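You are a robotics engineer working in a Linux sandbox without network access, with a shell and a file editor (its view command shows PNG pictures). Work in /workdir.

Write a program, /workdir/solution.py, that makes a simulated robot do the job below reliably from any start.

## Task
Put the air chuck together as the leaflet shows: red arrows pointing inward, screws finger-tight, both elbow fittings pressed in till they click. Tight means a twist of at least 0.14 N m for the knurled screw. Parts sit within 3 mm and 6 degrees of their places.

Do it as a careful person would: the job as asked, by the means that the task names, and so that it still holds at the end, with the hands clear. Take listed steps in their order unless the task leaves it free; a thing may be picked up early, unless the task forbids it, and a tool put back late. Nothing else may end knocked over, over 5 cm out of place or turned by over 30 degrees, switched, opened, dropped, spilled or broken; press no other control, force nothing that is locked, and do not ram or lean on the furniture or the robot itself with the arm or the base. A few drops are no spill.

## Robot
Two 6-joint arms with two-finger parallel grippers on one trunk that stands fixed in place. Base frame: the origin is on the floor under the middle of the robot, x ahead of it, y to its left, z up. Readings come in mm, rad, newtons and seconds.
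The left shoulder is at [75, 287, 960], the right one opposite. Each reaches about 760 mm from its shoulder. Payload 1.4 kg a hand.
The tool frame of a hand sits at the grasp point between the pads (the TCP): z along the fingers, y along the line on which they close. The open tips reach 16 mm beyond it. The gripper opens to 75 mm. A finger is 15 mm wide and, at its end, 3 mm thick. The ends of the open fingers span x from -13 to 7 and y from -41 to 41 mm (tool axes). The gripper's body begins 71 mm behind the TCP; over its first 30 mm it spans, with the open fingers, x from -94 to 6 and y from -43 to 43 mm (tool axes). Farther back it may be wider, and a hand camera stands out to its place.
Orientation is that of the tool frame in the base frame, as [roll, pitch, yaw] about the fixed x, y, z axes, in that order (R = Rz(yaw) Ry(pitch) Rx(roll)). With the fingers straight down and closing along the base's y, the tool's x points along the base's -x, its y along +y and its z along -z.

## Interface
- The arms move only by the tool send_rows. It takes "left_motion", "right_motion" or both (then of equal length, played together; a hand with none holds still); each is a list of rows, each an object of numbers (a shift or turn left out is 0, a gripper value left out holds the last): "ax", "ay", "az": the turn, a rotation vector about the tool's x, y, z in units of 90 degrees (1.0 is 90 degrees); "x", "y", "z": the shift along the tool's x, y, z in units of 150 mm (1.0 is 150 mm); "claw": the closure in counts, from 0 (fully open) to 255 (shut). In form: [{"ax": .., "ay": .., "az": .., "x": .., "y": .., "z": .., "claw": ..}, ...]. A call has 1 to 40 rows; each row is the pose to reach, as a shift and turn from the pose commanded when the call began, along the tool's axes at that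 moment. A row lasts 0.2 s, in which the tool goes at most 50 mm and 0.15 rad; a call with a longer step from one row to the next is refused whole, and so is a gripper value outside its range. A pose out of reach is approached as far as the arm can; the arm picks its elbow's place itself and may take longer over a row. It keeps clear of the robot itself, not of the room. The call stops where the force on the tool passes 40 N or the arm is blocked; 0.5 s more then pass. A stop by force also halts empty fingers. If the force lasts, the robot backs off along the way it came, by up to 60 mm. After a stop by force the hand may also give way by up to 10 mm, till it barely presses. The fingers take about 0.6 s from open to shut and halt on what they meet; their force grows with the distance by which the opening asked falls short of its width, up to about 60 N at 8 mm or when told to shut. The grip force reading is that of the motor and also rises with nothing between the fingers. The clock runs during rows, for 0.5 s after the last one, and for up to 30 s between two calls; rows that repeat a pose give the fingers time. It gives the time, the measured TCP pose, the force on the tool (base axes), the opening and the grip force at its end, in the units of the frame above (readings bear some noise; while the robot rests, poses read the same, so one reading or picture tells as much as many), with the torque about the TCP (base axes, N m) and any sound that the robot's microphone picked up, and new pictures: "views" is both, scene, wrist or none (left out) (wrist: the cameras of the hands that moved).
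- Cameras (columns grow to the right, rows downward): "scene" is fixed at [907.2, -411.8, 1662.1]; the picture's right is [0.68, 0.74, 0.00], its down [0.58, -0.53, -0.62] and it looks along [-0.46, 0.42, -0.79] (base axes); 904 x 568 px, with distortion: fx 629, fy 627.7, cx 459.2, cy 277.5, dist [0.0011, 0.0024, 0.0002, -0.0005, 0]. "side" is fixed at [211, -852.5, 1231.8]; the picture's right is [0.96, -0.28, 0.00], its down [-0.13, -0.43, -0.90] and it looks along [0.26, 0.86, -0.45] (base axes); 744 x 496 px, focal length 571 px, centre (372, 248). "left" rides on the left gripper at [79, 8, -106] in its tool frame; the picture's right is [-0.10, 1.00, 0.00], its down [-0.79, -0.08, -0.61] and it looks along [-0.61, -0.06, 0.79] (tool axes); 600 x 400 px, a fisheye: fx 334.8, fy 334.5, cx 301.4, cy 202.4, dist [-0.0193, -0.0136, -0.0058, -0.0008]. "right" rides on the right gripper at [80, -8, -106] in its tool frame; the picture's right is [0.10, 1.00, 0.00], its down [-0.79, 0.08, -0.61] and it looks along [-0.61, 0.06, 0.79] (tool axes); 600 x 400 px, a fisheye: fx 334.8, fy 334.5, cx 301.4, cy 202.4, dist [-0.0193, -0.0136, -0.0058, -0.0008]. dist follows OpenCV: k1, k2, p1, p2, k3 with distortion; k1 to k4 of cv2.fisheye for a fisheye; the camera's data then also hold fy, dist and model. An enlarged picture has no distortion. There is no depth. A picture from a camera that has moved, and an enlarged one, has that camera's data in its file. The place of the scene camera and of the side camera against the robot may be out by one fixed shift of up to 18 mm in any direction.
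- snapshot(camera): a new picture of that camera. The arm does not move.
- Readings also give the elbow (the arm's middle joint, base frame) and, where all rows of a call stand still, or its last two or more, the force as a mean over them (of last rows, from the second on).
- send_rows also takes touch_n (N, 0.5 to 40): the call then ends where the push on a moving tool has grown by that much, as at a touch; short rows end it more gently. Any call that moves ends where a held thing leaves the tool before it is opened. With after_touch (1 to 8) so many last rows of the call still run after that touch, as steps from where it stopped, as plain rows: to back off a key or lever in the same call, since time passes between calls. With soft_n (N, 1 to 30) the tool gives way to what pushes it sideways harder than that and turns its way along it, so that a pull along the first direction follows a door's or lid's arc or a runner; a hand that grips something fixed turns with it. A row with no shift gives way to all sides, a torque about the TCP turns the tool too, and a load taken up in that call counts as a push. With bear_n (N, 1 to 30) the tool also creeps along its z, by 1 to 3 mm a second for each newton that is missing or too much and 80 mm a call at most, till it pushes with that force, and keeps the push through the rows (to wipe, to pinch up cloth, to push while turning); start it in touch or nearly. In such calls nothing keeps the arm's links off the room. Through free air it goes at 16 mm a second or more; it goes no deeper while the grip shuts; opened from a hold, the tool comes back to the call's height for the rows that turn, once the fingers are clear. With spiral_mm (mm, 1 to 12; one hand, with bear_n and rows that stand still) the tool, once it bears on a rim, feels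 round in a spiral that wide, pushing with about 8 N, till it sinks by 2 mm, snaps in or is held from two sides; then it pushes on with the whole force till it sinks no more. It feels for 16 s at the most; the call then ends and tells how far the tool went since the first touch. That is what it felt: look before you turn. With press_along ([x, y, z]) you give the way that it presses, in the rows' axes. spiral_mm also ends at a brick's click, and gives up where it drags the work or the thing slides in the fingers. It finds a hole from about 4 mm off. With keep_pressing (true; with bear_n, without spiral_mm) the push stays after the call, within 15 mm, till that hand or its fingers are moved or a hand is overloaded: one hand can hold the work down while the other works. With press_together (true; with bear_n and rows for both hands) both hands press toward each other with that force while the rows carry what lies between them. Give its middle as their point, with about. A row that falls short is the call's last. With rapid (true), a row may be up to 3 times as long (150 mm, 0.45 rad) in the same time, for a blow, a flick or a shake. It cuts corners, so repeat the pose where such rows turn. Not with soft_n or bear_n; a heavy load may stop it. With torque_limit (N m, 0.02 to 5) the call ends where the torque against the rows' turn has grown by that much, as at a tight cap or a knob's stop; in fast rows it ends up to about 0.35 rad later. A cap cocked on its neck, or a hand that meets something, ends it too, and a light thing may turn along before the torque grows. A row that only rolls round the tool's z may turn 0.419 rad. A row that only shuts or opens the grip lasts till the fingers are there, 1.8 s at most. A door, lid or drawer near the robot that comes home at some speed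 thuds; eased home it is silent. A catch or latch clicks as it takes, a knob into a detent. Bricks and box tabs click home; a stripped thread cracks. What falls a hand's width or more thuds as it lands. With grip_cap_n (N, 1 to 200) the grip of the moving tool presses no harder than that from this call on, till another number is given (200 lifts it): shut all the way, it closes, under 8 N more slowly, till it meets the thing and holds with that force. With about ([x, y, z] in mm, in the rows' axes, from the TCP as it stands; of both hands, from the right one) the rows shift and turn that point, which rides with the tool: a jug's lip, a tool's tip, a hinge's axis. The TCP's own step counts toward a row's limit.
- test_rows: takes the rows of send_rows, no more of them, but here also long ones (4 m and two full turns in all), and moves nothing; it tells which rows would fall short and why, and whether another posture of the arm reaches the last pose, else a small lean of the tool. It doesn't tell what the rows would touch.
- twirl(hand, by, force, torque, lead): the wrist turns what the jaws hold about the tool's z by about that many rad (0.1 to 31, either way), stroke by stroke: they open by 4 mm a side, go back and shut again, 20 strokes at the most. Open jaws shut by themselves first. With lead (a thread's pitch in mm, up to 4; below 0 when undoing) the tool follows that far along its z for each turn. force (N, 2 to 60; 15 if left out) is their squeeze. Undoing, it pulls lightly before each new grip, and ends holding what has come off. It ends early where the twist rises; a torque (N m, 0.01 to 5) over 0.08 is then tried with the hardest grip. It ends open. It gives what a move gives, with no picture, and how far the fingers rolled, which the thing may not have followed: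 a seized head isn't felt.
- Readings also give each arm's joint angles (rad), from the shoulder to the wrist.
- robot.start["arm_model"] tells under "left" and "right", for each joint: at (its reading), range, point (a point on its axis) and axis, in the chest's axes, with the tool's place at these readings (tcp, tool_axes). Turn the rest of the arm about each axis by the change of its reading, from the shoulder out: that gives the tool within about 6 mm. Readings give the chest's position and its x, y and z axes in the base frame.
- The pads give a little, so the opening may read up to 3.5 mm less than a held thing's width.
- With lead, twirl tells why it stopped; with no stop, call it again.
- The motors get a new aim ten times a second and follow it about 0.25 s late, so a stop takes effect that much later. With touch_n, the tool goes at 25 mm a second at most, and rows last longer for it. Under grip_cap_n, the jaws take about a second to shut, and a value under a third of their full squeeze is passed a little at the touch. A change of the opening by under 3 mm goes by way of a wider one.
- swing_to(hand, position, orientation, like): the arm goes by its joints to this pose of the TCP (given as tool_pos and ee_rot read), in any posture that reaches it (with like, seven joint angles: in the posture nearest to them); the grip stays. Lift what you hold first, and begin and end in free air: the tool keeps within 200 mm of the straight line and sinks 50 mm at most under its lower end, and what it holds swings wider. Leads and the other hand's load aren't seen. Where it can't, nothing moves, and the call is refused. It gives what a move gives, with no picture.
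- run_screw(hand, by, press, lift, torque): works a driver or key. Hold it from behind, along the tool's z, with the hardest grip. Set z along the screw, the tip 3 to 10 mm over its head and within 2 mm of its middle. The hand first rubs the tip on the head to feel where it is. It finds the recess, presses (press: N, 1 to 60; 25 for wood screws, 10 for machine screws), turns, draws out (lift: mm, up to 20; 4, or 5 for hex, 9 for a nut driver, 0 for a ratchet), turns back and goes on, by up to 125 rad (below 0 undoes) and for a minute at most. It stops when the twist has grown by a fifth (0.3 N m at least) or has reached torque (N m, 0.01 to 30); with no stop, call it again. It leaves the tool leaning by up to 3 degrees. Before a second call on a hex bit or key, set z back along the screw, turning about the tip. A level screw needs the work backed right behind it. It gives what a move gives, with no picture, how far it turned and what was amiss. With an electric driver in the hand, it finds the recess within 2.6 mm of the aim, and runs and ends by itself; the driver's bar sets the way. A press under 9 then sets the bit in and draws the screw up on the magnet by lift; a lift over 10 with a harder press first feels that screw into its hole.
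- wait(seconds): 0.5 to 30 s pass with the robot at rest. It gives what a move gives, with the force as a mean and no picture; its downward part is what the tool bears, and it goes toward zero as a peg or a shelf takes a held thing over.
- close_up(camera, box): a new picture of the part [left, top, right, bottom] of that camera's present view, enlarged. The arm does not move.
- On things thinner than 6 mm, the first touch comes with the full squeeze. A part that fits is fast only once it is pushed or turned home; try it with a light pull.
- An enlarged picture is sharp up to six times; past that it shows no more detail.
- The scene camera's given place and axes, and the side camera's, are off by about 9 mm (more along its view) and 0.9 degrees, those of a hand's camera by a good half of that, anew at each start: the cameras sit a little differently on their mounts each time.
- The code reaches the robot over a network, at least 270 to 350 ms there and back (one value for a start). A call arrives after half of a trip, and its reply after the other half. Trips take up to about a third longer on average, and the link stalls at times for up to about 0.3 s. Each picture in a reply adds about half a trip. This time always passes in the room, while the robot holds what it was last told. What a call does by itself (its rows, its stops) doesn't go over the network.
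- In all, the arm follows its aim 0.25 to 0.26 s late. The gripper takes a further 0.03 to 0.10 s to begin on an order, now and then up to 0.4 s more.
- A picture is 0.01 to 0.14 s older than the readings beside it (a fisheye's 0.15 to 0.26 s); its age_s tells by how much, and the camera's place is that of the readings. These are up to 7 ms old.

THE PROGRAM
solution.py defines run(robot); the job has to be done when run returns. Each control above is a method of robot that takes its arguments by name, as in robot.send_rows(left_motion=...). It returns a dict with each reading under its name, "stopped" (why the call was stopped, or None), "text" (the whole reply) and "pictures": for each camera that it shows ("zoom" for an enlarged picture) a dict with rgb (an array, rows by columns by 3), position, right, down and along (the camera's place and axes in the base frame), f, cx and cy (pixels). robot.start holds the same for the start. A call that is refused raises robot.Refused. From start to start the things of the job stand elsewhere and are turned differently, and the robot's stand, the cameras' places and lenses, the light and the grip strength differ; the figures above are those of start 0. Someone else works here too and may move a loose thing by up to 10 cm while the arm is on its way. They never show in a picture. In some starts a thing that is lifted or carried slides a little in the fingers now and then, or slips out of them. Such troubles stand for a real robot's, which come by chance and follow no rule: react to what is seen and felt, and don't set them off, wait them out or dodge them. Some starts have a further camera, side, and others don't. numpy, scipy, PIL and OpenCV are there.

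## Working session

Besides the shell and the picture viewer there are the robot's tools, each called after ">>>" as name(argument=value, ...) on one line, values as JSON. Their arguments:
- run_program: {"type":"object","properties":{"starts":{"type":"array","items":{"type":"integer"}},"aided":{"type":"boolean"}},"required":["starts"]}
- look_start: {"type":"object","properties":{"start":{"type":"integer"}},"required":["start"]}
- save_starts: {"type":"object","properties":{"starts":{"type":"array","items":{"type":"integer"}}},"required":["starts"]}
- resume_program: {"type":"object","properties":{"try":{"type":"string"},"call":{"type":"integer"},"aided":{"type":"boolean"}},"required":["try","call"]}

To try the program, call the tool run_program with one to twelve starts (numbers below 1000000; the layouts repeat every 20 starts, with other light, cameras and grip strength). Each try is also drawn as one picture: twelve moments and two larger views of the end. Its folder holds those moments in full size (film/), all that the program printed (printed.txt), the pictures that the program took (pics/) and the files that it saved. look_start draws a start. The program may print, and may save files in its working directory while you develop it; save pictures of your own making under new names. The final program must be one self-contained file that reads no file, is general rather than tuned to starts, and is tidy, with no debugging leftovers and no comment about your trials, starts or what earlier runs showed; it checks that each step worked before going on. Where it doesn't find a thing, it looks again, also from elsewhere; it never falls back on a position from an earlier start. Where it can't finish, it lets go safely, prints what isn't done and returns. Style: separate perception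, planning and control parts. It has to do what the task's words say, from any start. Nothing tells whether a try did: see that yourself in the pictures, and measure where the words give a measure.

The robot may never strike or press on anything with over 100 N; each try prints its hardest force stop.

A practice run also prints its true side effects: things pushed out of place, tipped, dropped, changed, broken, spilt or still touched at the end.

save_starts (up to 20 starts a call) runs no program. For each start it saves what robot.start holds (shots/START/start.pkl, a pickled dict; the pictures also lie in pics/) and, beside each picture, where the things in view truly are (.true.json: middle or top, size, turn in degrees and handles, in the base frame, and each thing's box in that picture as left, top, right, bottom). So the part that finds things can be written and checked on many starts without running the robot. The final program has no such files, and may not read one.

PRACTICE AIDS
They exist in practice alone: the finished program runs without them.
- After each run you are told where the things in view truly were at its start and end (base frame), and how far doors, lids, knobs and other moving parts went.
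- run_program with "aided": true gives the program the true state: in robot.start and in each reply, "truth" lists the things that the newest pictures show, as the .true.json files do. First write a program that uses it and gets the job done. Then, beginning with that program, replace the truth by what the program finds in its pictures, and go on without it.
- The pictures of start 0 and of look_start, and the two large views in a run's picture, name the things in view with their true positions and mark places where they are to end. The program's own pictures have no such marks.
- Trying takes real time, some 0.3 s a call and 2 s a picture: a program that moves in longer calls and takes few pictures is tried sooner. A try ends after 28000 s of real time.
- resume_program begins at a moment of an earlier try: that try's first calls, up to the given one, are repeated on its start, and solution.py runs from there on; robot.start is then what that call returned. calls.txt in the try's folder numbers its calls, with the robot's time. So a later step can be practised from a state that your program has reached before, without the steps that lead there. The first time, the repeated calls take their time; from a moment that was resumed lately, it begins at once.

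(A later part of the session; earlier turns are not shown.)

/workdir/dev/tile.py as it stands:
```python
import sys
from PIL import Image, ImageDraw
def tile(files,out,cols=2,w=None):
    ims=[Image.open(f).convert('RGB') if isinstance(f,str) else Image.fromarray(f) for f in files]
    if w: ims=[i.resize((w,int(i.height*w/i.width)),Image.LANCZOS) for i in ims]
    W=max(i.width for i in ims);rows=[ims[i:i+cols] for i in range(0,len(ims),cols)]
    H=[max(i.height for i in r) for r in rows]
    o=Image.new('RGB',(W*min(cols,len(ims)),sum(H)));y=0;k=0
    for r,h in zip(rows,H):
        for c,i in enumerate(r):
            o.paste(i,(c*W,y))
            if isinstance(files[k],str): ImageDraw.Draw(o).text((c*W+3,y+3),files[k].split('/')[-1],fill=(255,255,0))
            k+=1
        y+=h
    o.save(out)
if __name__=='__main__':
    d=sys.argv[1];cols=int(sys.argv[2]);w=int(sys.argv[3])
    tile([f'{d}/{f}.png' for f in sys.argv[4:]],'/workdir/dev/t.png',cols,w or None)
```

>>> run_program(starts=[182,183,184,185,186,187,188,189,196,197,198,199])

```text
start 182: the program ran to its end; ended at 1399 s after 331 calls; force stops 0; side effects: none; picture: runs/030_start182/film.png
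truly, at the start (base frame, mm): green spring middle [413.0, 449.0, 768.0], turned -86.0 degrees; green spring middle [416.0, 394.0, 768.0], turned -86.0 degrees; green spring middle [420.0, 339.0, 768.0], turned -86.0 degrees; bronze piston middle [640.0, 416.0, 748.0], turned -84.0 degrees; wedge slide middle [448.0, 281.0, 764.0], turned 8.0 degrees; wedge slide middle [451.0, 229.0, 764.0], turned 0.0 degrees; red seal ring middle [624.0, 209.0, 757.0], turned -103.0 degrees; chuck cover middle [633.0, -264.0, 759.0], turned -79.0 degrees; locating block middle [424.0, -179.0, 769.0], turned -6.0 degrees; locating block middle [416.0, -222.0, 769.0], turned -12.0 degrees; locating block middle [409.0, -265.0, 769.0], turned -6.0 degrees; locating block middle [402.0, -309.0, 770.0], turned -12.0 degrees; knurled screw middle [476.0, -203.0, 761.0], turned -99.0 degrees; knurled screw middle [465.0, -272.0, 761.0], turned -99.0 degrees; knurled screw middle [453.0, -341.0, 761.0], turned -99.0 degrees; knurled screw middle [442.0, -410.0, 761.0], turned -99.0 degrees
truly, at the end (base frame, mm): green spring middle [550.0, -25.0, 762.0], turned -169.0 degrees; green spring middle [551.0, 24.0, 762.0], turned -1.0 degrees; green spring middle [593.0, -1.0, 762.0], turned -46.0 degrees; bronze piston middle [565.0, -1.0, 781.0], turned -84.0 degrees; wedge slide middle [563.0, -48.0, 799.0], turned -81.0 degrees; wedge slide middle [565.0, 40.0, 795.0], turned 90.0 degrees; red seal ring middle [624.0, 209.0, 757.0], turned -103.0 degrees; chuck cover middle [633.0, -264.0, 759.0], turned -79.0 degrees; locating block middle [424.0, -179.0, 769.0], turned -6.0 degrees; locating block middle [416.0, -222.0, 769.0], turned -12.0 degrees; locating block middle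 [409.0, -265.0, 769.0], turned -6.0 degrees; locating block middle [402.0, -309.0, 770.0], turned -12.0 degrees; knurled screw middle [476.0, -203.0, 761.0], turned -99.0 degrees; knurled screw middle [465.0, -272.0, 761.0], turned -99.0 degrees; knurled screw middle [453.0, -341.0, 761.0], turned -99.0 degrees; knurled screw middle [442.0, -410.0, 761.0], turned -99.0 degrees
Stopped: no loose slide is found.
Not fitted: slide, ring, cover, screw, screw, screw, screw, block, block, block, block, elbow, elbow.

start 183: the program ran to its end; ended at 2924 s after 1059 calls; force stops 0; side effects: none; picture: runs/030_start183/film.png
truly, at the start (base frame, mm): green spring middle [382.0, 425.0, 768.0], turned -87.0 degrees; green spring middle [384.0, 370.0, 768.0], turned -87.0 degrees; green spring middle [387.0, 315.0, 768.0], turned -87.0 degrees; bronze piston middle [689.0, 373.0, 748.0], turned -81.0 degrees; wedge slide middle [414.0, 257.0, 764.0], turned 7.0 degrees; wedge slide middle [416.0, 205.0, 764.0], turned -1.0 degrees; red seal ring middle [622.0, 204.0, 757.0], turned -101.0 degrees; chuck cover middle [638.0, -250.0, 759.0], turned -76.0 degrees; locating block middle [383.0, -186.0, 769.0], turned 11.0 degrees; locating block middle [390.0, -229.0, 769.0], turned 5.0 degrees; locating block middle [396.0, -273.0, 769.0], turned 11.0 degrees; locating block middle [402.0, -317.0, 770.0], turned 5.0 degrees; knurled screw middle [441.0, -193.0, 761.0], turned -82.0 degrees; knurled screw middle [451.0, -262.0, 761.0], turned -82.0 degrees; knurled screw middle [461.0, -331.0, 761.0], turned -82.0 degrees; knurled screw middle [471.0, -401.0, 761.0], turned -82.0 degrees
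truly, at the end (base frame, mm): green spring middle [551.0, -24.0, 762.0], turned -147.0 degrees; green spring middle [550.0, 24.0, 762.0], turned -4.0 degrees; green spring middle [593.0, 0.0, 762.0], turned -171.0 degrees; bronze piston middle [565.0, 0.0, 781.0], turned -83.0 degrees; wedge slide middle [565.0, -42.0, 795.0], turned -90.0 degrees; wedge slide middle [565.0, 40.0, 795.0], turned 90.0 degrees; red seal ring middle [565.0, 0.0, 799.0], turned -134.0 degrees; chuck cover middle [565.0, 0.0, 807.0], turned -90.0 degrees; locating block middle [607.0, 0.0, 818.0], turned -1.0 degrees; locating block middle [565.0, 42.0, 818.0], turned -90.0 degrees; locating block middle [565.0, -42.0, 818.0], turned 90.0 degrees; locating block middle [523.0, 0.0, 818.0], turned 0.0 degrees; knurled screw middle [607.0, 42.0, 810.0], turned -49.0 degrees; knurled screw middle [607.0, -43.0, 810.0], turned -85.0 degrees; knurled screw middle [523.0, 42.0, 810.0], turned -79.0 degrees; knurled screw middle [523.0, -43.0, 810.0], turned -97.0 degrees
The chuck is assembled.

start 184: the program ran to its end; ended at 3056 s after 1087 calls; force stops 0; side effects: none; picture: runs/030_start184/film.png
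truly, at the start (base frame, mm): green spring middle [421.0, 395.0, 768.0], turned -97.0 degrees; green spring middle [414.0, 340.0, 768.0], turned -97.0 degrees; green spring middle [407.0, 285.0, 768.0], turned -97.0 degrees; bronze piston middle [613.0, 404.0, 748.0], turned -81.0 degrees; wedge slide middle [424.0, 223.0, 764.0], turned -3.0 degrees; wedge slide middle [417.0, 171.0, 764.0], turned -11.0 degrees; red seal ring middle [612.0, 224.0, 757.0], turned -97.0 degrees; chuck cover middle [615.0, -223.0, 759.0], turned -84.0 degrees; locating block middle [429.0, -195.0, 769.0], turned 3.0 degrees; locating block middle [429.0, -239.0, 769.0], turned -3.0 degrees; locating block middle [429.0, -283.0, 769.0], turned 3.0 degrees; locating block middle [429.0, -327.0, 770.0], turned -3.0 degrees; knurled screw middle [485.0, -210.0, 761.0], turned -90.0 degrees; knurled screw middle [485.0, -280.0, 761.0], turned -90.0 degrees; knurled screw middle [485.0, -350.0, 761.0], turned -90.0 degrees; knurled screw middle [485.0, -420.0, 761.0], turned -90.0 degrees
truly, at the end (base frame, mm): green spring middle [551.0, -24.0, 762.0], turned -150.0 degrees; green spring middle [550.0, 24.0, 762.0], turned -37.0 degrees; green spring middle [593.0, 0.0, 762.0], turned -172.0 degrees; bronze piston middle [565.0, -1.0, 781.0], turned -91.0 degrees; wedge slide middle [565.0, -42.0, 795.0], turned -90.0 degrees; wedge slide middle [565.0, 41.0, 795.0], turned 89.0 degrees; red seal ring middle [565.0, 0.0, 799.0], turned -146.0 degrees; chuck cover middle [565.0, 0.0, 807.0], turned -90.0 degrees; locating block middle [608.0, 0.0, 818.0], turned 0.0 degrees; locating block middle [566.0, 41.0, 818.0], turned -90.0 degrees; locating block middle [565.0, -43.0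, 818.0], turned 90.0 degrees; locating block middle [523.0, 0.0, 818.0], turned 0.0 degrees; knurled screw middle [523.0, -43.0, 810.0], turned -111.0 degrees; knurled screw middle [607.0, 42.0, 810.0], turned -78.0 degrees; knurled screw middle [607.0, -43.0, 810.0], turned -90.0 degrees; knurled screw middle [523.0, 42.0, 810.0], turned -82.0 degrees
The chuck is assembled.

start 185: the program ran to its end; ended at 2725 s after 964 calls; force stops 0; side effects: none; picture: runs/030_start185/film.png
truly, at the start (base frame, mm): green spring middle [386.0, 424.0, 768.0], turned -90.0 degrees; green spring middle [385.0, 369.0, 768.0], turned -90.0 degrees; green spring middle [385.0, 314.0, 768.0], turned -90.0 degrees; bronze piston middle [553.0, 417.0, 748.0], turned -127.0 degrees; wedge slide middle [409.0, 254.0, 764.0], turned 4.0 degrees; wedge slide middle [409.0, 202.0, 764.0], turned -4.0 degrees; red seal ring middle [609.0, 217.0, 757.0], turned -98.0 degrees; chuck cover middle [604.0, -233.0, 759.0], turned -85.0 degrees; locating block middle [393.0, -174.0, 769.0], turned 4.0 degrees; locating block middle [394.0, -218.0, 769.0], turned -2.0 degrees; locating block middle [395.0, -262.0, 769.0], turned 4.0 degrees; locating block middle [396.0, -306.0, 770.0], turned -2.0 degrees; knurled screw middle [449.0, -188.0, 761.0], turned -89.0 degrees; knurled screw middle [451.0, -258.0, 761.0], turned -89.0 degrees; knurled screw middle [452.0, -328.0, 761.0], turned -89.0 degrees; knurled screw middle [454.0, -398.0, 761.0], turned -89.0 degrees
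truly, at the end (base frame, mm): green spring middle [551.0, -24.0, 762.0], turned -142.0 degrees; green spring middle [551.0, 24.0, 762.0], turned -5.0 degrees; green spring middle [593.0, -1.0, 762.0], turned -37.0 degrees; bronze piston middle [565.0, 0.0, 781.0], turned -137.0 degrees; wedge slide middle [565.0, -40.0, 795.0], turned -90.0 degrees; wedge slide middle [565.0, 39.0, 795.0], turned 90.0 degrees; red seal ring middle [566.0, 0.0, 799.0], turned -128.0 degrees; chuck cover middle [565.0, -1.0, 807.0], turned -90.0 degrees; locating block middle [607.0, -1.0, 818.0], turned 0.0 degrees; locating block middle [565.0, 41.0, 818.0], turned -90.0 degrees; locating block middle [565.0, -43.0, 818.0], turned 90.0 degrees; locating block middle [523.0, -1.0, 818.0], turned 0.0 degrees; knurled screw middle [607.0, 42.0, 810.0], turned -76.0 degrees; knurled screw middle [607.0, -43.0, 810.0], turned -89.0 degrees; knurled screw middle [523.0, 42.0, 810.0], turned -81.0 degrees; knurled screw middle [523.0, -43.0, 810.0], turned -109.0 degrees
The chuck is assembled.

start 186: the program ran to its end; ended at 3041 s after 1082 calls; force stops 0; side effects: none; picture: runs/030_start186/film.png
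truly, at the start (base frame, mm): green spring middle [427.0, 385.0, 768.0], turned -100.0 degrees; green spring middle [418.0, 331.0, 768.0], turned -100.0 degrees; green spring middle [408.0, 276.0, 768.0], turned -100.0 degrees; bronze piston middle [675.0, 409.0, 748.0], turned -86.0 degrees; wedge slide middle [422.0, 213.0, 764.0], turned -6.0 degrees; wedge slide middle [413.0, 162.0, 764.0], turned -14.0 degrees; red seal ring middle [637.0, 213.0, 757.0], turned -81.0 degrees; chuck cover middle [611.0, -258.0, 759.0], turned -69.0 degrees; locating block middle [386.0, -159.0, 769.0], turned 8.0 degrees; locating block middle [390.0, -203.0, 769.0], turned 2.0 degrees; locating block middle [394.0, -247.0, 769.0], turned 8.0 degrees; locating block middle [397.0, -291.0, 770.0], turned 2.0 degrees; knurled screw middle [443.0, -170.0, 761.0], turned -85.0 degrees; knurled screw middle [449.0, -239.0, 761.0], turned -85.0 degrees; knurled screw middle [455.0, -309.0, 761.0], turned -85.0 degrees; knurled screw middle [461.0, -379.0, 761.0], turned -85.0 degrees
truly, at the end (base frame, mm): green spring middle [550.0, -24.0, 762.0], turned 173.0 degrees; green spring middle [550.0, 24.0, 762.0], turned -22.0 degrees; green spring middle [594.0, -1.0, 762.0], turned -176.0 degrees; bronze piston middle [565.0, -1.0, 781.0], turned -111.0 degrees; wedge slide middle [565.0, -41.0, 795.0], turned -90.0 degrees; wedge slide middle [565.0, 41.0, 795.0], turned 90.0 degrees; red seal ring middle [565.0, 0.0, 799.0], turned -112.0 degrees; chuck cover middle [565.0, -1.0, 807.0], turned -90.0 degrees; locating block middle [607.0, -1.0, 818.0], turned 1.0 degrees; locating block middle [565.0, 41.0, 818.0], turned -90.0 degrees; locating block middle [565.0,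 -43.0, 818.0], turned -90.0 degrees; locating block middle [523.0, -1.0, 818.0], turned 0.0 degrees; knurled screw middle [607.0, 42.0, 810.0], turned -76.0 degrees; knurled screw middle [607.0, -43.0, 810.0], turned -87.0 degrees; knurled screw middle [523.0, 42.0, 810.0], turned -80.0 degrees; knurled screw middle [523.0, -43.0, 810.0], turned -105.0 degrees
The chuck is assembled.

start 187: the program ran to its end; ended at 3036 s after 1082 calls; force stops 0; side effects: chuck elbow is still touched; picture: runs/030_start187/film.png
truly, at the start (base frame, mm): green spring middle [410.0, 403.0, 768.0], turned -90.0 degrees; green spring middle [410.0, 348.0, 768.0], turned -90.0 degrees; green spring middle [410.0, 293.0, 768.0], turned -90.0 degrees; bronze piston middle [674.0, 404.0, 748.0], turned -91.0 degrees; wedge slide middle [434.0, 233.0, 764.0], turned 4.0 degrees; wedge slide middle [435.0, 181.0, 764.0], turned -4.0 degrees; red seal ring middle [630.0, 245.0, 757.0], turned -99.0 degrees; chuck cover middle [629.0, -220.0, 759.0], turned -69.0 degrees; locating block middle [407.0, -166.0, 769.0], turned 0.0 degrees; locating block middle [405.0, -209.0, 769.0], turned -6.0 degrees; locating block middle [402.0, -253.0, 769.0], turned 0.0 degrees; locating block middle [399.0, -297.0, 770.0], turned -6.0 degrees; knurled screw middle [462.0, -184.0, 761.0], turned -93.0 degrees; knurled screw middle [458.0, -254.0, 761.0], turned -93.0 degrees; knurled screw middle [454.0, -324.0, 761.0], turned -93.0 degrees; knurled screw middle [450.0, -393.0, 761.0], turned -93.0 degrees
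truly, at the end (base frame, mm): green spring middle [551.0, -25.0, 762.0], turned -152.0 degrees; green spring middle [551.0, 24.0, 762.0], turned -4.0 degrees; green spring middle [594.0, 0.0, 762.0], turned -173.0 degrees; bronze piston middle [565.0, -1.0, 781.0], turned -90.0 degrees; wedge slide middle [565.0, -42.0, 795.0], turned -90.0 degrees; wedge slide middle [565.0, 40.0, 795.0], turned 90.0 degrees; red seal ring middle [565.0, 0.0, 799.0], turned -140.0 degrees; chuck cover middle [565.0, 0.0, 807.0], turned -90.0 degrees; locating block middle [523.0, 0.0, 818.0], turned -1.0 degrees; locating block middle [607.0, 0.0, 818.0], turned -1.0 degrees; locating block middle [565.0, 42.0, 818.0], turned -90.0 degrees; locating block middle [565.0, -42.0, 818.0], turned -90.0 degrees; knurled screw middle [607.0, 42.0, 810.0], turned -88.0 degrees; knurled screw middle [607.0, -43.0, 810.0], turned -96.0 degrees; knurled screw middle [523.0, 42.0, 810.0], turned -85.0 degrees; knurled screw middle [523.0, -43.0, 810.0], turned -108.0 degrees
Stopped: the right arm fell short.
The hands are not clear yet: the right arm fell short.
The hands are not clear yet: the right arm fell short.
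The hands are not clear yet: the right arm fell short.
Not fitted: elbow, elbow.

start 188: the program ran to its end; ended at 3072 s after 1094 calls; force stops 0; side effects: none; picture: runs/030_start188/film.png
truly, at the start (base frame, mm): green spring middle [391.0, 423.0, 768.0], turned -84.0 degrees; green spring middle [397.0, 369.0, 768.0], turned -84.0 degrees; green spring middle [403.0, 314.0, 768.0], turned -84.0 degrees; bronze piston middle [589.0, 405.0, 748.0], turned -58.0 degrees; wedge slide middle [434.0, 257.0, 764.0], turned 10.0 degrees; wedge slide middle [440.0, 205.0, 764.0], turned 2.0 degrees; red seal ring middle [623.0, 211.0, 757.0], turned -92.0 degrees; chuck cover middle [646.0, -252.0, 759.0], turned -83.0 degrees; locating block middle [377.0, -159.0, 769.0], turned 11.0 degrees; locating block middle [383.0, -202.0, 769.0], turned 5.0 degrees; locating block middle [390.0, -246.0, 769.0], turned 11.0 degrees; locating block middle [396.0, -289.0, 770.0], turned 5.0 degrees; knurled screw middle [435.0, -165.0, 761.0], turned -82.0 degrees; knurled screw middle [445.0, -235.0, 761.0], turned -82.0 degrees; knurled screw middle [455.0, -304.0, 761.0], turned -82.0 degrees; knurled screw middle [465.0, -373.0, 761.0], turned -82.0 degrees
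truly, at the end (base frame, mm): green spring middle [551.0, -24.0, 762.0], turned -156.0 degrees; green spring middle [551.0, 24.0, 762.0], turned 1.0 degrees; green spring middle [594.0, -1.0, 762.0], turned -33.0 degrees; bronze piston middle [565.0, 0.0, 781.0], turned -67.0 degrees; wedge slide middle [565.0, -41.0, 795.0], turned -90.0 degrees; wedge slide middle [565.0, 40.0, 795.0], turned 90.0 degrees; red seal ring middle [565.0, 0.0, 799.0], turned -125.0 degrees; chuck cover middle [565.0, -1.0, 807.0], turned -90.0 degrees; locating block middle [607.0, -1.0, 818.0], turned 0.0 degrees; locating block middle [565.0, 41.0, 818.0], turned -90.0 degrees; locating block middle [565.0, -42.0, 818.0], turned 90.0 degrees; locating block middle [523.0, -1.0, 818.0], turned 1.0 degrees; knurled screw middle [607.0, 42.0, 810.0], turned -50.0 degrees; knurled screw middle [607.0, -43.0, 810.0], turned -94.0 degrees; knurled screw middle [523.0, 42.0, 810.0], turned -72.0 degrees; knurled screw middle [523.0, -43.0, 810.0], turned -99.0 degrees
The chuck is assembled.

start 189: the program ran to its end; ended at 3247 s after 1173 calls; force stops 0; side effects: none; picture: runs/030_start189/film.png
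truly, at the start (base frame, mm): green spring middle [403.0, 388.0, 768.0], turned -83.0 degrees; green spring middle [409.0, 334.0, 768.0], turned -83.0 degrees; green spring middle [416.0, 279.0, 768.0], turned -83.0 degrees; bronze piston middle [587.0, 417.0, 748.0], turned -94.0 degrees; wedge slide middle [447.0, 222.0, 764.0], turned 11.0 degrees; wedge slide middle [453.0, 170.0, 764.0], turned 3.0 degrees; red seal ring middle [653.0, 227.0, 757.0], turned -83.0 degrees; chuck cover middle [651.0, -244.0, 759.0], turned -78.0 degrees; locating block middle [397.0, -166.0, 769.0], turned 9.0 degrees; locating block middle [402.0, -209.0, 769.0], turned 3.0 degrees; locating block middle [406.0, -253.0, 769.0], turned 9.0 degrees; locating block middle [411.0, -297.0, 770.0], turned 3.0 degrees; knurled screw middle [454.0, -175.0, 761.0], turned -84.0 degrees; knurled screw middle [462.0, -244.0, 761.0], turned -84.0 degrees; knurled screw middle [469.0, -314.0, 761.0], turned -84.0 degrees; knurled screw middle [476.0, -384.0, 761.0], turned -84.0 degrees
truly, at the end (base frame, mm): green spring middle [551.0, -24.0, 762.0], turned -119.0 degrees; green spring middle [551.0, 24.0, 762.0], turned 6.0 degrees; green spring middle [593.0, -1.0, 762.0], turned -155.0 degrees; bronze piston middle [566.0, -1.0, 781.0], turned -102.0 degrees; wedge slide middle [565.0, -40.0, 795.0], turned -90.0 degrees; wedge slide middle [564.0, 41.0, 795.0], turned 88.0 degrees; red seal ring middle [565.0, 0.0, 799.0], turned -122.0 degrees; chuck cover middle [565.0, 0.0, 807.0], turned -90.0 degrees; locating block middle [607.0, 0.0, 818.0], turned -1.0 degrees; locating block middle [565.0, 42.0, 818.0], turned -90.0 degrees; locating block middle [565.0, -42.0,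 818.0], turned 90.0 degrees; locating block middle [524.0, 0.0, 818.0], turned 0.0 degrees; knurled screw middle [607.0, 42.0, 810.0], turned -67.0 degrees; knurled screw middle [607.0, -43.0, 810.0], turned -91.0 degrees; knurled screw middle [523.0, 42.0, 810.0], turned -78.0 degrees; knurled screw middle [523.0, -43.0, 810.0], turned -100.0 degrees
The chuck is assembled.

start 196: the program ran to its end; ended at 3430 s after 1270 calls; force stops 0; side effects: none; picture: runs/030_start196/film.png
truly, at the start (base frame, mm): green spring middle [428.0, 410.0, 768.0], turned -96.0 degrees; green spring middle [422.0, 356.0, 768.0], turned -96.0 degrees; green spring middle [416.0, 301.0, 768.0], turned -96.0 degrees; bronze piston middle [644.0, 387.0, 748.0], turned -65.0 degrees; wedge slide middle [434.0, 239.0, 764.0], turned -2.0 degrees; wedge slide middle [428.0, 187.0, 764.0], turned -10.0 degrees; red seal ring middle [628.0, 203.0, 757.0], turned -92.0 degrees; chuck cover middle [651.0, -253.0, 759.0], turned -70.0 degrees; locating block middle [426.0, -200.0, 769.0], turned 1.0 degrees; locating block middle [424.0, -244.0, 769.0], turned -5.0 degrees; locating block middle [423.0, -288.0, 769.0], turned 1.0 degrees; locating block middle [422.0, -332.0, 770.0], turned -5.0 degrees; knurled screw middle [481.0, -216.0, 761.0], turned -92.0 degrees; knurled screw middle [479.0, -286.0, 761.0], turned -92.0 degrees; knurled screw middle [477.0, -356.0, 761.0], turned -92.0 degrees; knurled screw middle [475.0, -426.0, 761.0], turned -92.0 degrees
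truly, at the end (base frame, mm): green spring middle [552.0, -24.0, 762.0], turned -177.0 degrees; green spring middle [550.0, 24.0, 762.0], turned -16.0 degrees; green spring middle [593.0, -1.0, 762.0], turned -170.0 degrees; bronze piston middle [565.0, -1.0, 781.0], turned -79.0 degrees; wedge slide middle [565.0, -42.0, 795.0], turned -90.0 degrees; wedge slide middle [565.0, 41.0, 795.0], turned 91.0 degrees; red seal ring middle [565.0, 0.0, 799.0], turned -139.0 degrees; chuck cover middle [565.0, 0.0, 807.0], turned -90.0 degrees; locating block middle [607.0, 0.0, 818.0], turned 0.0 degrees; locating block middle [565.0, 42.0, 818.0], turned -90.0 degrees; locating block middle [565.0, -42.0, 818.0], turned 90.0 degrees; locating block middle [523.0, 0.0, 818.0], turned 0.0 degrees; knurled screw middle [607.0, 42.0, 810.0], turned -82.0 degrees; knurled screw middle [607.0, -43.0, 810.0], turned -97.0 degrees; knurled screw middle [523.0, 42.0, 810.0], turned -84.0 degrees; knurled screw middle [523.0, -43.0, 810.0], turned -108.0 degrees
The chuck is assembled.

start 197: the program ran to its end; ended at 3122 s after 1094 calls; force stops 0; side effects: none; picture: runs/030_start197/film.png
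truly, at the start (base frame, mm): green spring middle [401.0, 432.0, 768.0], turned -92.0 degrees; green spring middle [399.0, 377.0, 768.0], turned -92.0 degrees; green spring middle [397.0, 322.0, 768.0], turned -92.0 degrees; bronze piston middle [660.0, 390.0, 748.0], turned -59.0 degrees; wedge slide middle [419.0, 261.0, 764.0], turned 2.0 degrees; wedge slide middle [417.0, 209.0, 764.0], turned -6.0 degrees; red seal ring middle [616.0, 214.0, 757.0], turned -90.0 degrees; chuck cover middle [644.0, -252.0, 759.0], turned -70.0 degrees; locating block middle [431.0, -216.0, 769.0], turned 0.0 degrees; locating block middle [428.0, -260.0, 769.0], turned -6.0 degrees; locating block middle [426.0, -304.0, 769.0], turned 0.0 degrees; locating block middle [423.0, -348.0, 770.0], turned -6.0 degrees; knurled screw middle [486.0, -234.0, 761.0], turned -93.0 degrees; knurled screw middle [482.0, -304.0, 761.0], turned -93.0 degrees; knurled screw middle [478.0, -374.0, 761.0], turned -93.0 degrees; knurled screw middle [473.0, -444.0, 761.0], turned -93.0 degrees
truly, at the end (base frame, mm): green spring middle [550.0, -24.0, 762.0], turned -153.0 degrees; green spring middle [552.0, 24.0, 762.0], turned -9.0 degrees; green spring middle [593.0, -1.0, 762.0], turned -47.0 degrees; bronze piston middle [566.0, -1.0, 781.0], turned -60.0 degrees; wedge slide middle [565.0, -42.0, 795.0], turned -90.0 degrees; wedge slide middle [565.0, 41.0, 795.0], turned 90.0 degrees; red seal ring middle [565.0, 0.0, 799.0], turned -130.0 degrees; chuck cover middle [565.0, 0.0, 807.0], turned -90.0 degrees; locating block middle [608.0, 0.0, 818.0], turned 0.0 degrees; locating block middle [566.0, 42.0, 818.0], turned -90.0 degrees; locating block middle [566.0, -42.0,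 818.0], turned -90.0 degrees; locating block middle [524.0, 0.0, 818.0], turned 0.0 degrees; knurled screw middle [607.0, 42.0, 810.0], turned -73.0 degrees; knurled screw middle [607.0, -43.0, 810.0], turned -100.0 degrees; knurled screw middle [523.0, 42.0, 810.0], turned -82.0 degrees; knurled screw middle [523.0, -43.0, 810.0], turned -110.0 degrees
The chuck is assembled.

start 198: the program ran to its end; ended at 2929 s after 1043 calls; force stops 0; side effects: none; picture: runs/030_start198/film.png
truly, at the start (base frame, mm): green spring middle [388.0, 374.0, 768.0], turned -79.0 degrees; green spring middle [398.0, 320.0, 768.0], turned -79.0 degrees; green spring middle [408.0, 266.0, 768.0], turned -79.0 degrees; bronze piston middle [637.0, 396.0, 748.0], turned -67.0 degrees; wedge slide middle [443.0, 211.0, 764.0], turned 15.0 degrees; wedge slide middle [453.0, 160.0, 764.0], turned 7.0 degrees; red seal ring middle [620.0, 225.0, 757.0], turned -90.0 degrees; chuck cover middle [619.0, -281.0, 759.0], turned -107.0 degrees; locating block middle [403.0, -192.0, 769.0], turned 4.0 degrees; locating block middle [404.0, -236.0, 769.0], turned -2.0 degrees; locating block middle [405.0, -280.0, 769.0], turned 4.0 degrees; locating block middle [406.0, -324.0, 770.0], turned -2.0 degrees; knurled screw middle [459.0, -206.0, 761.0], turned -89.0 degrees; knurled screw middle [461.0, -276.0, 761.0], turned -89.0 degrees; knurled screw middle [462.0, -346.0, 761.0], turned -89.0 degrees; knurled screw middle [463.0, -415.0, 761.0], turned -89.0 degrees
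truly, at the end (base frame, mm): green spring middle [550.0, -24.0, 762.0], turned -108.0 degrees; green spring middle [550.0, 24.0, 762.0], turned 10.0 degrees; green spring middle [592.0, 0.0, 762.0], turned -155.0 degrees; bronze piston middle [565.0, -1.0, 781.0], turned -68.0 degrees; wedge slide middle [565.0, -41.0, 795.0], turned -90.0 degrees; wedge slide middle [565.0, 40.0, 795.0], turned 91.0 degrees; red seal ring middle [565.0, 0.0, 799.0], turned -122.0 degrees; chuck cover middle [565.0, 0.0, 807.0], turned -90.0 degrees; locating block middle [608.0, 0.0, 818.0], turned -1.0 degrees; locating block middle [565.0, 42.0, 818.0], turned -90.0 degrees; locating block middle [565.0, -43.0, 818.0], turned 90.0 degrees; locating block middle [523.0, 0.0, 818.0], turned 0.0 degrees; knurled screw middle [607.0, 42.0, 810.0], turned -75.0 degrees; knurled screw middle [607.0, -43.0, 810.0], turned -95.0 degrees; knurled screw middle [523.0, 42.0, 810.0], turned -77.0 degrees; knurled screw middle [523.0, -43.0, 810.0], turned -105.0 degrees
The chuck is assembled.

start 199: the program ran to its end; ended at 3210 s after 1095 calls; force stops 0; side effects: none; picture: runs/030_start199/film.png
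truly, at the start (base frame, mm): green spring middle [416.0, 428.0, 768.0], turned -86.0 degrees; green spring middle [420.0, 374.0, 768.0], turned -86.0 degrees; green spring middle [424.0, 319.0, 768.0], turned -86.0 degrees; bronze piston middle [658.0, 384.0, 748.0], turned -103.0 degrees; wedge slide middle [452.0, 261.0, 764.0], turned 8.0 degrees; wedge slide middle [455.0, 209.0, 764.0], turned 0.0 degrees; red seal ring middle [641.0, 221.0, 757.0], turned -100.0 degrees; chuck cover middle [623.0, -247.0, 759.0], turned -84.0 degrees; locating block middle [412.0, -213.0, 769.0], turned 6.0 degrees; locating block middle [414.0, -257.0, 769.0], turned 0.0 degrees; locating block middle [416.0, -301.0, 769.0], turned 6.0 degrees; locating block middle [418.0, -345.0, 770.0], turned 0.0 degrees; knurled screw middle [469.0, -225.0, 761.0], turned -87.0 degrees; knurled screw middle [472.0, -295.0, 761.0], turned -87.0 degrees; knurled screw middle [475.0, -365.0, 761.0], turned -87.0 degrees; knurled screw middle [479.0, -435.0, 761.0], turned -87.0 degrees
truly, at the end (base frame, mm): green spring middle [552.0, -25.0, 762.0], turned -149.0 degrees; green spring middle [551.0, 24.0, 762.0], turned -104.0 degrees; green spring middle [593.0, 0.0, 762.0], turned -48.0 degrees; bronze piston middle [565.0, 0.0, 781.0], turned -114.0 degrees; wedge slide middle [565.0, -42.0, 795.0], turned -90.0 degrees; wedge slide middle [565.0, 41.0, 795.0], turned 90.0 degrees; red seal ring middle [565.0, 0.0, 799.0], turned -127.0 degrees; chuck cover middle [565.0, 0.0, 807.0], turned -90.0 degrees; locating block middle [607.0, -1.0, 818.0], turned -1.0 degrees; locating block middle [565.0, 42.0, 818.0], turned -91.0 degrees; locating block middle [565.0, -43.0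, 818.0], turned 89.0 degrees; locating block middle [523.0, 0.0, 818.0], turned 0.0 degrees; knurled screw middle [607.0, 42.0, 810.0], turned -76.0 degrees; knurled screw middle [607.0, -43.0, 810.0], turned -87.0 degrees; knurled screw middle [523.0, 42.0, 810.0], turned -76.0 degrees; knurled screw middle [523.0, -43.0, 810.0], turned -97.0 degrees
The chuck is assembled.
```

```bash
cd /workdir; cat dev/L; grep -c FAILURE runs/030_start*/log.txt; grep -h FAILURE runs/030_start*/log.txt | cut -d' ' -f3- | sort | uniq -c; awk '/=== SEAT elbow/{f=1} f' runs/030_start187/log.txt | cut -c1-230 | head -60
```

```text
#!/bin/bash
# L run [from-pattern] [extra exclude] ; N=lines
sed -n "/${2:-CHECKPOINT survey}/,\$p" /workdir/runs/$1/log.txt | grep -Ev "TEXT \['stops so far: [0-9]+, the hardest at [0-9]+ N'\]|${KEEP:-follow|nudge|shot|route cost|watch from}|^ |^Trace|^<run|^\$${3:+|$3}" | sed -E "s/ +/ /g; s/\[ /[/g; s/^\[([0-9]+) [0-9]+\]/\1/; s/'stops so far: [0-9]+, the hardest at [0-9]+ N', //; s/the force on the tool passed its limit at/force/; s/ \(the readings are from after the stop\)//; s/; the commanded pose is now the measured one//" | cut -c1-${W:-170} | head -${N:-60}
runs/030_start182/log.txt:2
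runs/030_start183/log.txt:2
runs/030_start184/log.txt:2
runs/030_start185/log.txt:0
runs/030_start186/log.txt:3
runs/030_start187/log.txt:18
runs/030_start188/log.txt:0
runs/030_start189/log.txt:5
runs/030_start196/log.txt:7
runs/030_start197/log.txt:4
runs/030_start198/log.txt:1
runs/030_start199/log.txt:2
      2 FAILURE no grip takes the slide to its seat 
      2 FAILURE something is in the way beside the cover 
      2 FAILURE something is in the way beside the slide 
      1 FAILURE something is in the way beside the spring 
      1 FAILURE stopped in row 8 (left hand): the held thing left the tool; the commanded pose is now the measured one 
      1 FAILURE stopped in row 9 (right hand): the held thing left the tool; the commanded pose is now the measured one 
      1 FAILURE the fingers do not get to the slide 
      1 FAILURE the left arm fell short 
      1 FAILURE the piston is not where it was 
     18 FAILURE the right arm fell short 
      1 FAILURE the slide does not go in 
      6 FAILURE the slide is not in its place 
      1 FAILURE the slide is not seen at its seat 
      1 FAILURE the slide is not where it was 
      3 FAILURE the spring is not where it was 
      4 FAILURE there is no place to watch from 
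[1034 2963] === SEAT elbow [-106.   25.  -30.] 
[1034 2963] route cost 0.91
[1034 2963] PLAN elbow right True tilt 24 hd -3 0 [0. 0. 9.] 14 spare 7.0 7.0 up [-0.  0.  1.] [-0.  0.  1.]
[1034 2963]  path gap 17 30 17
[1035 2973]    follow right err [ 2.3   7.02 -4.34 -0.34  0.51  3.86] way [-1.    0.29  1.   -1.   -1.   -1.  ] run [   0.      1.29 1246.68 -512.24    0.      0.  ]
[1036 2973]  look elbow share 0.80 152 moved [ 1.68  0.85 -0.4 ] yaw -3.0
[1036 2973]    shot 162 look
[1037 2977]    follow right err [ 1.24  1.81 -1.97  4.5   1.09  2.04] way [-1.  1.  1. -1. -1. -1.] run [  -3.06   78.38   48.19 -128.07   -2.22   -2.72]
[1038 2979]    follow right err [ 0.23  2.78  0.22  0.7  -0.29 -2.46] way [-1.  1.  1. -1. -1. -1.] run [  -1.24   74.36   32.41 -111.09   -1.09   -2.04]
[1039 2979]  look elbow share 0.86 155 moved [ 1.01  1.14 -0.16] yaw -2.7
[1039 2979]    shot 163 look
[1039 2979]  grasp off [-1.7   0.85 -0.53] [-0.08 -0.24 -0.11]
[1040 2982]  gripped 12.7
[1041 2985]    follow right err [-2.58  0.82  4.17 -5.08 -4.83  0.4 ] way [-1. -1. -1.  1. -1. -1.] run [ -0.27 -97.29 -40.28 137.47  -0.11  -0.46]
[1041 2985]  path gap 22 18 16
[1042 2991] TEXT ['right hand out of reach, approached as far as the arm can: row 21 (row 21: the arm would meet the other arm; short by 4.0 mm and 0.0 rad)']
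[1042 2991] FAILURE the right arm fell short 
[1043 2992] ANCHOR right [-1.78 -0.59 -1.59  0.25 -2.08 -1.8 ]
[1044 2993] TEXT ['right hand out of reach, approached as far as the arm can: row 1 (row 1: the arm would meet the other arm; short by 16.0 mm and 0.017 rad)']
[1044 2993] FAILURE the right arm fell short 
[1045 2994] ANCHOR right [-0.48  0.22 -0.03 -0.16  0.1  -0.12]
[1046 2995] TEXT ['right hand out of reach, approached as far as the arm can: row 1 (row 1: the arm would meet the other arm; short by 14.0 mm and 0.017 rad)']
[1046 2995] FAILURE the right arm fell short 
[1047 2996] ANCHOR right [-0.37 -0.43  0.46 -0.15  0.03 -1.07]
[1048 2997] TEXT ['right hand out of reach, approached as far as the arm can: row 1 (row 1: the arm would meet the other arm; short by 14.0 mm and 0.017 rad)']
[1048 2997] FAILURE the right arm fell short 
[1049 2998] ANCHOR right [-0.27 -0.29  0.74 -0.98  0.11  0.29]
[1050 2999] TEXT ['right hand out of reach, approached as far as the arm can: row 1 (row 1: the arm would meet the other arm; short by 12.0 mm and 0.017 rad)']
[1050 2999] FAILURE the right arm fell short 
[1051 3000] ANCHOR right [ 0.26 -0.79  1.28 -1.35  0.43  0.05]
[1052 3002] TEXT ['right hand out of reach, approached as far as the arm can: row 1 (row 1: the arm would meet the other arm; short by 12.0 mm and 0.017 rad)']
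[1052 3002] FAILURE the right arm fell short 
[1053 3003] ANCHOR right [-0.44 -0.08  0.27 -0.67 -0.01 -1.67]
[1054 3004] TEXT ['right hand out of reach, approached as far as the arm can: row 1 (row 1: the arm would meet the other arm; short by 14.0 mm and 0.017 rad)']
[1054 3004] FAILURE the right arm fell short 
[1055 3005] ANCHOR right [-0.48  0.22 -0.03 -0.16  0.11 -0.12]
[1056 3006] TEXT ['right hand out of reach, approached as far as the arm can: row 1 (row 1: the arm would meet the other arm; short by 15.0 mm and 0.017 rad)']
[1056 3006] FAILURE the right arm fell short 
[1057 3007] ANCHOR right [-0.47 -0.12  0.32 -0.56  0.12 -0.19]
[1058 3008] TEXT ['right hand out of reach, approached as far as the arm can: row 1 (row 1: the arm would meet the other arm; short by 13.0 mm and 0.017 rad)']
[1058 3008] FAILURE the right arm fell short 
[1059 3010] ANCHOR right [-0.48 -0.28  0.95 -0.91  0.12 -0.07]
[1060 3011] TEXT ['right hand out of reach, approached as far as the arm can: row 1 (row 1: the arm would meet the other arm; short by 14.0 mm and 0.017 rad)']
[1060 3011] FAILURE the right arm fell short 
[1061 3012] ANCHOR right [-0.47 -0.47  0.93 -0.81  0.12 -0.08]
[1062 3013] TEXT ['right hand out of reach, approached as far as the arm can: row 1 (row 1: the arm would meet the other arm; short by 14.0 mm and 0.017 rad)']
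[1062 3013] FAILURE the right arm fell short 
[1063 3014] ANCHOR right [-0.36 -0.37  1.09 -0.76  0.09 -0.04]
[1064 3015] TEXT ['right hand out of reach, approached as far as the arm can: row 1 (row 1: the arm would meet the other arm; short by 15.0 mm and 0.017 rad)']
[1064 3015] FAILURE the right arm fell short 
[1065 3016] ANCHOR right [-0.24 -0.49  0.96 -0.78  0.06 -0.01]
[1066 3018] TEXT ['right hand out of reach, approached as far as the arm can: row 1 (row 1: the arm would meet the other arm; short by 13.0 mm and 0.017 rad)']
[1066 3018] FAILURE the right arm fell short 
[1067 3019] ANCHOR right [-0.37  0.14  0.1  -0.01  0.08 -0.1 ]
[1068 3020] TEXT ['right hand out of reach, approached as far as the arm can: row 1 (row 1: the arm would meet the other arm; short by 13.0 mm and 0.017 rad)']
[1068 3020] FAILURE the right arm fell short 
[1069 3021] ANCHOR right [-0.35  0.1  -0.16 -0.19  0.08 -0.09]
[1070 3022] TEXT ['right hand out of reach, approached as far as the arm can: row 1 (row 1: the arm would meet the other arm; short by 14.0 mm and 0.017 rad)']
[1070 3022] FAILURE the right arm fell short 
[1071 3023] ANCHOR right [-0.37 -0.05  0.08  0.09  0.09 -0.11]
```

```bash
cd /workdir; grep -n "fell short" -B4 -A6 runs/030_start1[89]?/log.txt | grep -v start187 | cut -c1-220 | sed 's/runs.030_start//' | head -30; awk '/^\[10(2[0-9]|3[0-4]) /' runs/030_start187/log.txt | grep -v "follow\|shot" | cut -c1-200; ls runs/030_start187 | grep -v "^s[0-9]"; tail -5 runs/030_start187/calls.txt | cut -c1-200
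```

```text
186/log.txt-411-[232 650]  measure share 0.80 204 change [0.88 0.07 0.08 0.05 0.24 0.39]
186/log.txt-412-[232 650]    shot 50 measure
186/log.txt-413-[232 650]    shot 51 measure
186/log.txt-414-[233 654] TEXT ['left hand out of reach, approached as far as the arm can: row 2 (row 2: the arm would meet the other arm; short by 5.0 mm and 0.0 rad)']
186/log.txt:415:[233 654] FAILURE the left arm fell short 
186/log.txt-416-[234 655] ANCHOR left [-1.08  2.02 -0.22  1.87 -0.03  0.77]
186/log.txt-417-[235 657]    follow left err [ 1.06 -1.29  8.88 -1.83 -0.5   1.18] way [ 0.94 -0.67 -1.    1.   -0.08 -0.11] run [ -0.06   0.33 -90.97  97.51  -0.08  -0.11]
186/log.txt-418-[235 657]  path gap 30 17 17
186/log.txt-419-[236 660]    follow left err [-1.29 -2.93  4.3  -3.36  4.61  4.38] way [-1.  1.  1. -1.  1.  1.] run [  0.     4.01  89.87 -84.42   2.62   2.72]
186/log.txt-420-[236 660]  watch from [405.61  -1.55 930.6 ] 14.999999999999998 44.29999999999998
186/log.txt-421-[236 660]  path gap 30 30 30
--
[1021 2939]   register right share 0.79 518 corr [-0.24 -0.18 -0.2 ] [0.06 0.16 0.12]
[1022 2939]   register left share 0.81 490 corr [ 0.24 -0.43 -0.03] [-0.04 -0.01 -0.01]
[1022 2939]  measure share 0.90 135 change [ 0.23  0.18 -0.27  0.14 -0.13  0.69]
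[1023 2944]  approach off [ 1.36 -0.79] turn [-0.09 -0.01 -0.26] height 6.8
[1024 2944]   register right share 0.76 504 corr [ 1.29 -1.09 -0.13] [-0.03 -0.15 -0.19]
[1025 2944]   register left share 0.83 477 corr [0.04 0.25 0.18] [-0.01 -0.04  0.02]
[1025 2944]  measure share 0.88 134 change [-0.09 -0.17  0.24 -0.28 -0.16 -0.35]
[1025 2944]   trim off [0.17 0.49]
[1026 2948]    nudge [ 0.   15.81  0.    0.    0.    0.  ] err [ 0.12 -8.32 -0.16 -1.45 -0.44  3.07]
[1026 2948]  landed [0.69 0.6  3.12] [-0.3  -0.02 -0.4 ]
[1027 2952]  swayed [ 0.72 -1.23 -5.08] [-0.53  0.05 -0.57]
[1028 2956]  bedded [ 1.   -0.6   0.03] [-0.77 -0.02 -0.83]
[1033 2963]   register right share 0.81 645 corr [-0.42  1.07  0.29] [ 0.01 -0.05 -0.06]
[1034 2963]   register left share 0.82 577 corr [ 0.04 -0.16 -0.2 ] [-0.11 -0.02 -0.04]
[1034 2963]  INSPECT block 2 share 0.90 204 [-0.02  0.22 -0.16  1.05  0.85 -0.54]
[1034 2963] CHECKPOINT n16 real 3812 cpu 323
[1034 2963] === SEAT elbow [-106.   25.  -30.] 
[1034 2963] route cost 0.91
[1034 2963] PLAN elbow right True tilt 24 hd -3 0 [0. 0. 9.] 14 spare 7.0 7.0 up [-0.  0.  1.] [-0.  0.  1.]
[1034 2963]  path gap 17 30 17
calls.txt
cp_n1.pkl
cp_n10.pkl
cp_n11.pkl
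cp_n12.pkl
cp_n13.pkl
cp_n14.pkl
cp_n15.pkl
cp_n16.pkl
cp_n2.pkl
cp_n3.pkl
cp_n4.pkl
cp_n5.pkl
cp_n6.pkl
cp_n7.pkl
cp_n8.pkl
cp_n9.pkl
film
film.png
log.txt
pics
printed.txt
solution.py
trace.pkl
views.pkl
1078 3031.0 s send_rows
1079 3032.1 s swing_to
1080 3033.3 s send_rows
1081 3034.4 s swing_to
1082 3035.6 s send_rows
```

View /workdir/runs/030_start187/film.png

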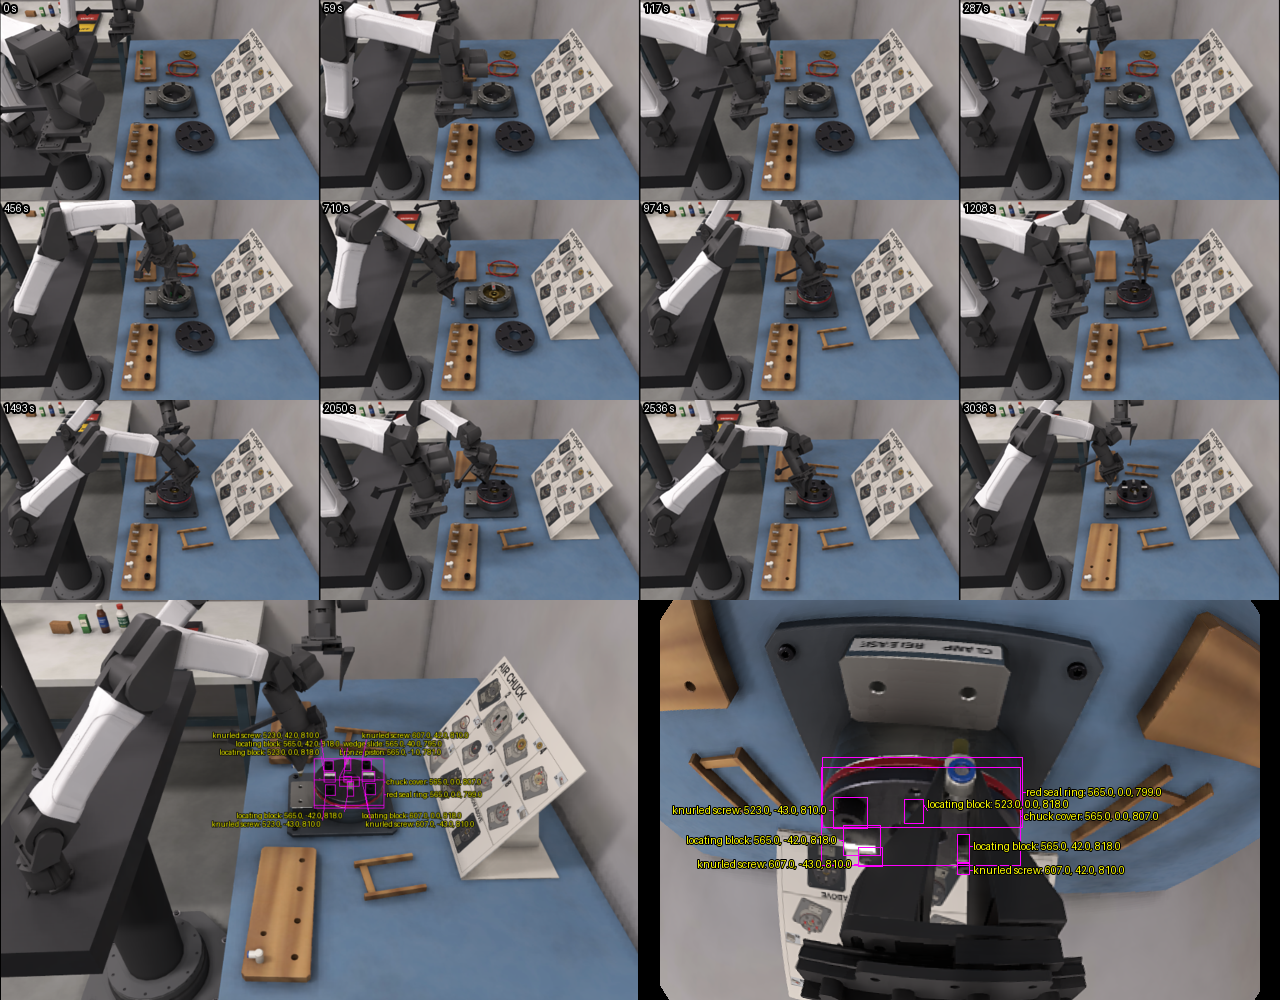

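```bash
cd /workdir; cat dev/S.py dev/C.py | head -70; grep -l "meet the other" runs/*/log.txt; grep -c "meet the other" $(grep -l "meet the other" runs/*/log.txt) | head -30
```

```text
"""loads all src parts into this namespace, plus drawing helpers"""
import sys,glob,pickle,time,json,os
sys.path.insert(0,'/workdir/dev')
for _f in sorted(glob.glob('/workdir/%s/*.py'%os.environ.get('SRC','src'))): exec(compile(open(_f).read(),_f,'exec'))
from tile import tile
np.set_printoptions(precision=2,suppress=True,linewidth=200)
def say(*a,**k): print(*a,end=" ")
def shot(*a): pass
TRACE=[]
def bright(rgb,g=.7): return np.clip((rgb/255.)**g*255,0,255).astype('u1')
def draw(view,items,s=1,others=(),size=10,cols=[(0,255,0),(255,0,255),(0,255,255),(255,255,0)]):
    im=cv2.resize(bright(view.rgb),None,fx=s,fy=s,interpolation=cv2.INTER_CUBIC)
    for it,col in zip(items,cols*9):
        shape,T=it
        P,D,W=visible_edges(view,shape,T,[i for i in items if i is not it]+list(others))
        for u in view.project(apply(T,P)):
            u=(u+.5)*s-.5;cv2.circle(im,(int(u[0]*16),int(u[1]*16)),size,col,-1,cv2.LINE_AA,4)
    return im
def load(run,tag=None):
    L=pickle.load(open(f'/workdir/runs/{run}/log.pkl','rb'))
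    L=[e for e in L if tag is None or e['tag'].startswith(tag)]
    for e in L:
        if 'pic' in e: e['pic']['rgb']=cv2.imdecode(np.frombuffer(e['pic']['rgb'],np.uint8),-1)
    return L
def _mk(L):
    out=[]
    for n,w,T in L:
        if n=='Group': s=BODY
        elif n=='Gripper': s=Gripper(w)
        else: s=globals()[n]()
        out.append((s,T))
    return out
def views(run,tag=None,ns=None):
    out=[]
    for e in pickle.load(open(f'/workdir/runs/{run}/views.pkl','rb')):
        if (tag and e['tag']!=tag) or (ns and e['n'] not in ns): continue
        v=View(dict(rgb=cv2.imdecode(np.frombuffer(e['jpg'],np.uint8),-1),f=e['f'],cx=e['centre'][0]+.5,cy=e['centre'][1]+.5),e['camera'],_mk(e['blockers']))
        v.items,v.others,v.n=_mk(e['items']),_mk(e['others']),e['n'];out.append(v)
    return out
from S import *
def checkpoint(*a): pass
def _un(t):
    if not t: return None
    o=Thing([k for k in KINDS if k.name==t[0]][0],None);vars(o).update(t[1]);return o
def cell_of(path):
    s=pickle.load(open('/workdir/runs/'+path,'rb'));cell=Cell.__new__(Cell);vars(cell).update(s['cell']);hs=[]
    for side,d in zip(('left','right'),s['hands']):
        h=Hand.__new__(Hand);h.side=side;h.model=ArmModel(side,d['mount']);h.model.values=d['values'];h.linkage=h.model.linkage
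        for k,v in d.items():
            if k not in('mount','values','load'): setattr(h,k,v)
        h.load=_un(d['load']);hs.append(h)
    cell.left,cell.right=cell.hands=tuple(hs);hs[0].other,hs[1].other=hs[1],hs[0]
    cell.missing=[];cell.loose=[_un(t) for t in s['loose']];cell.fitted=[_un(t) for t in s['fitted']];return cell
runs/016_start2/log.txt
runs/023_start102/log.txt
runs/023_start104/log.txt
runs/023_start110/log.txt
runs/030_start186/log.txt
runs/030_start187/log.txt
runs/016_start2/log.txt:1
runs/023_start102/log.txt:2
runs/023_start104/log.txt:1
runs/023_start110/log.txt:9
runs/030_start186/log.txt:1
runs/030_start187/log.txt:21
```

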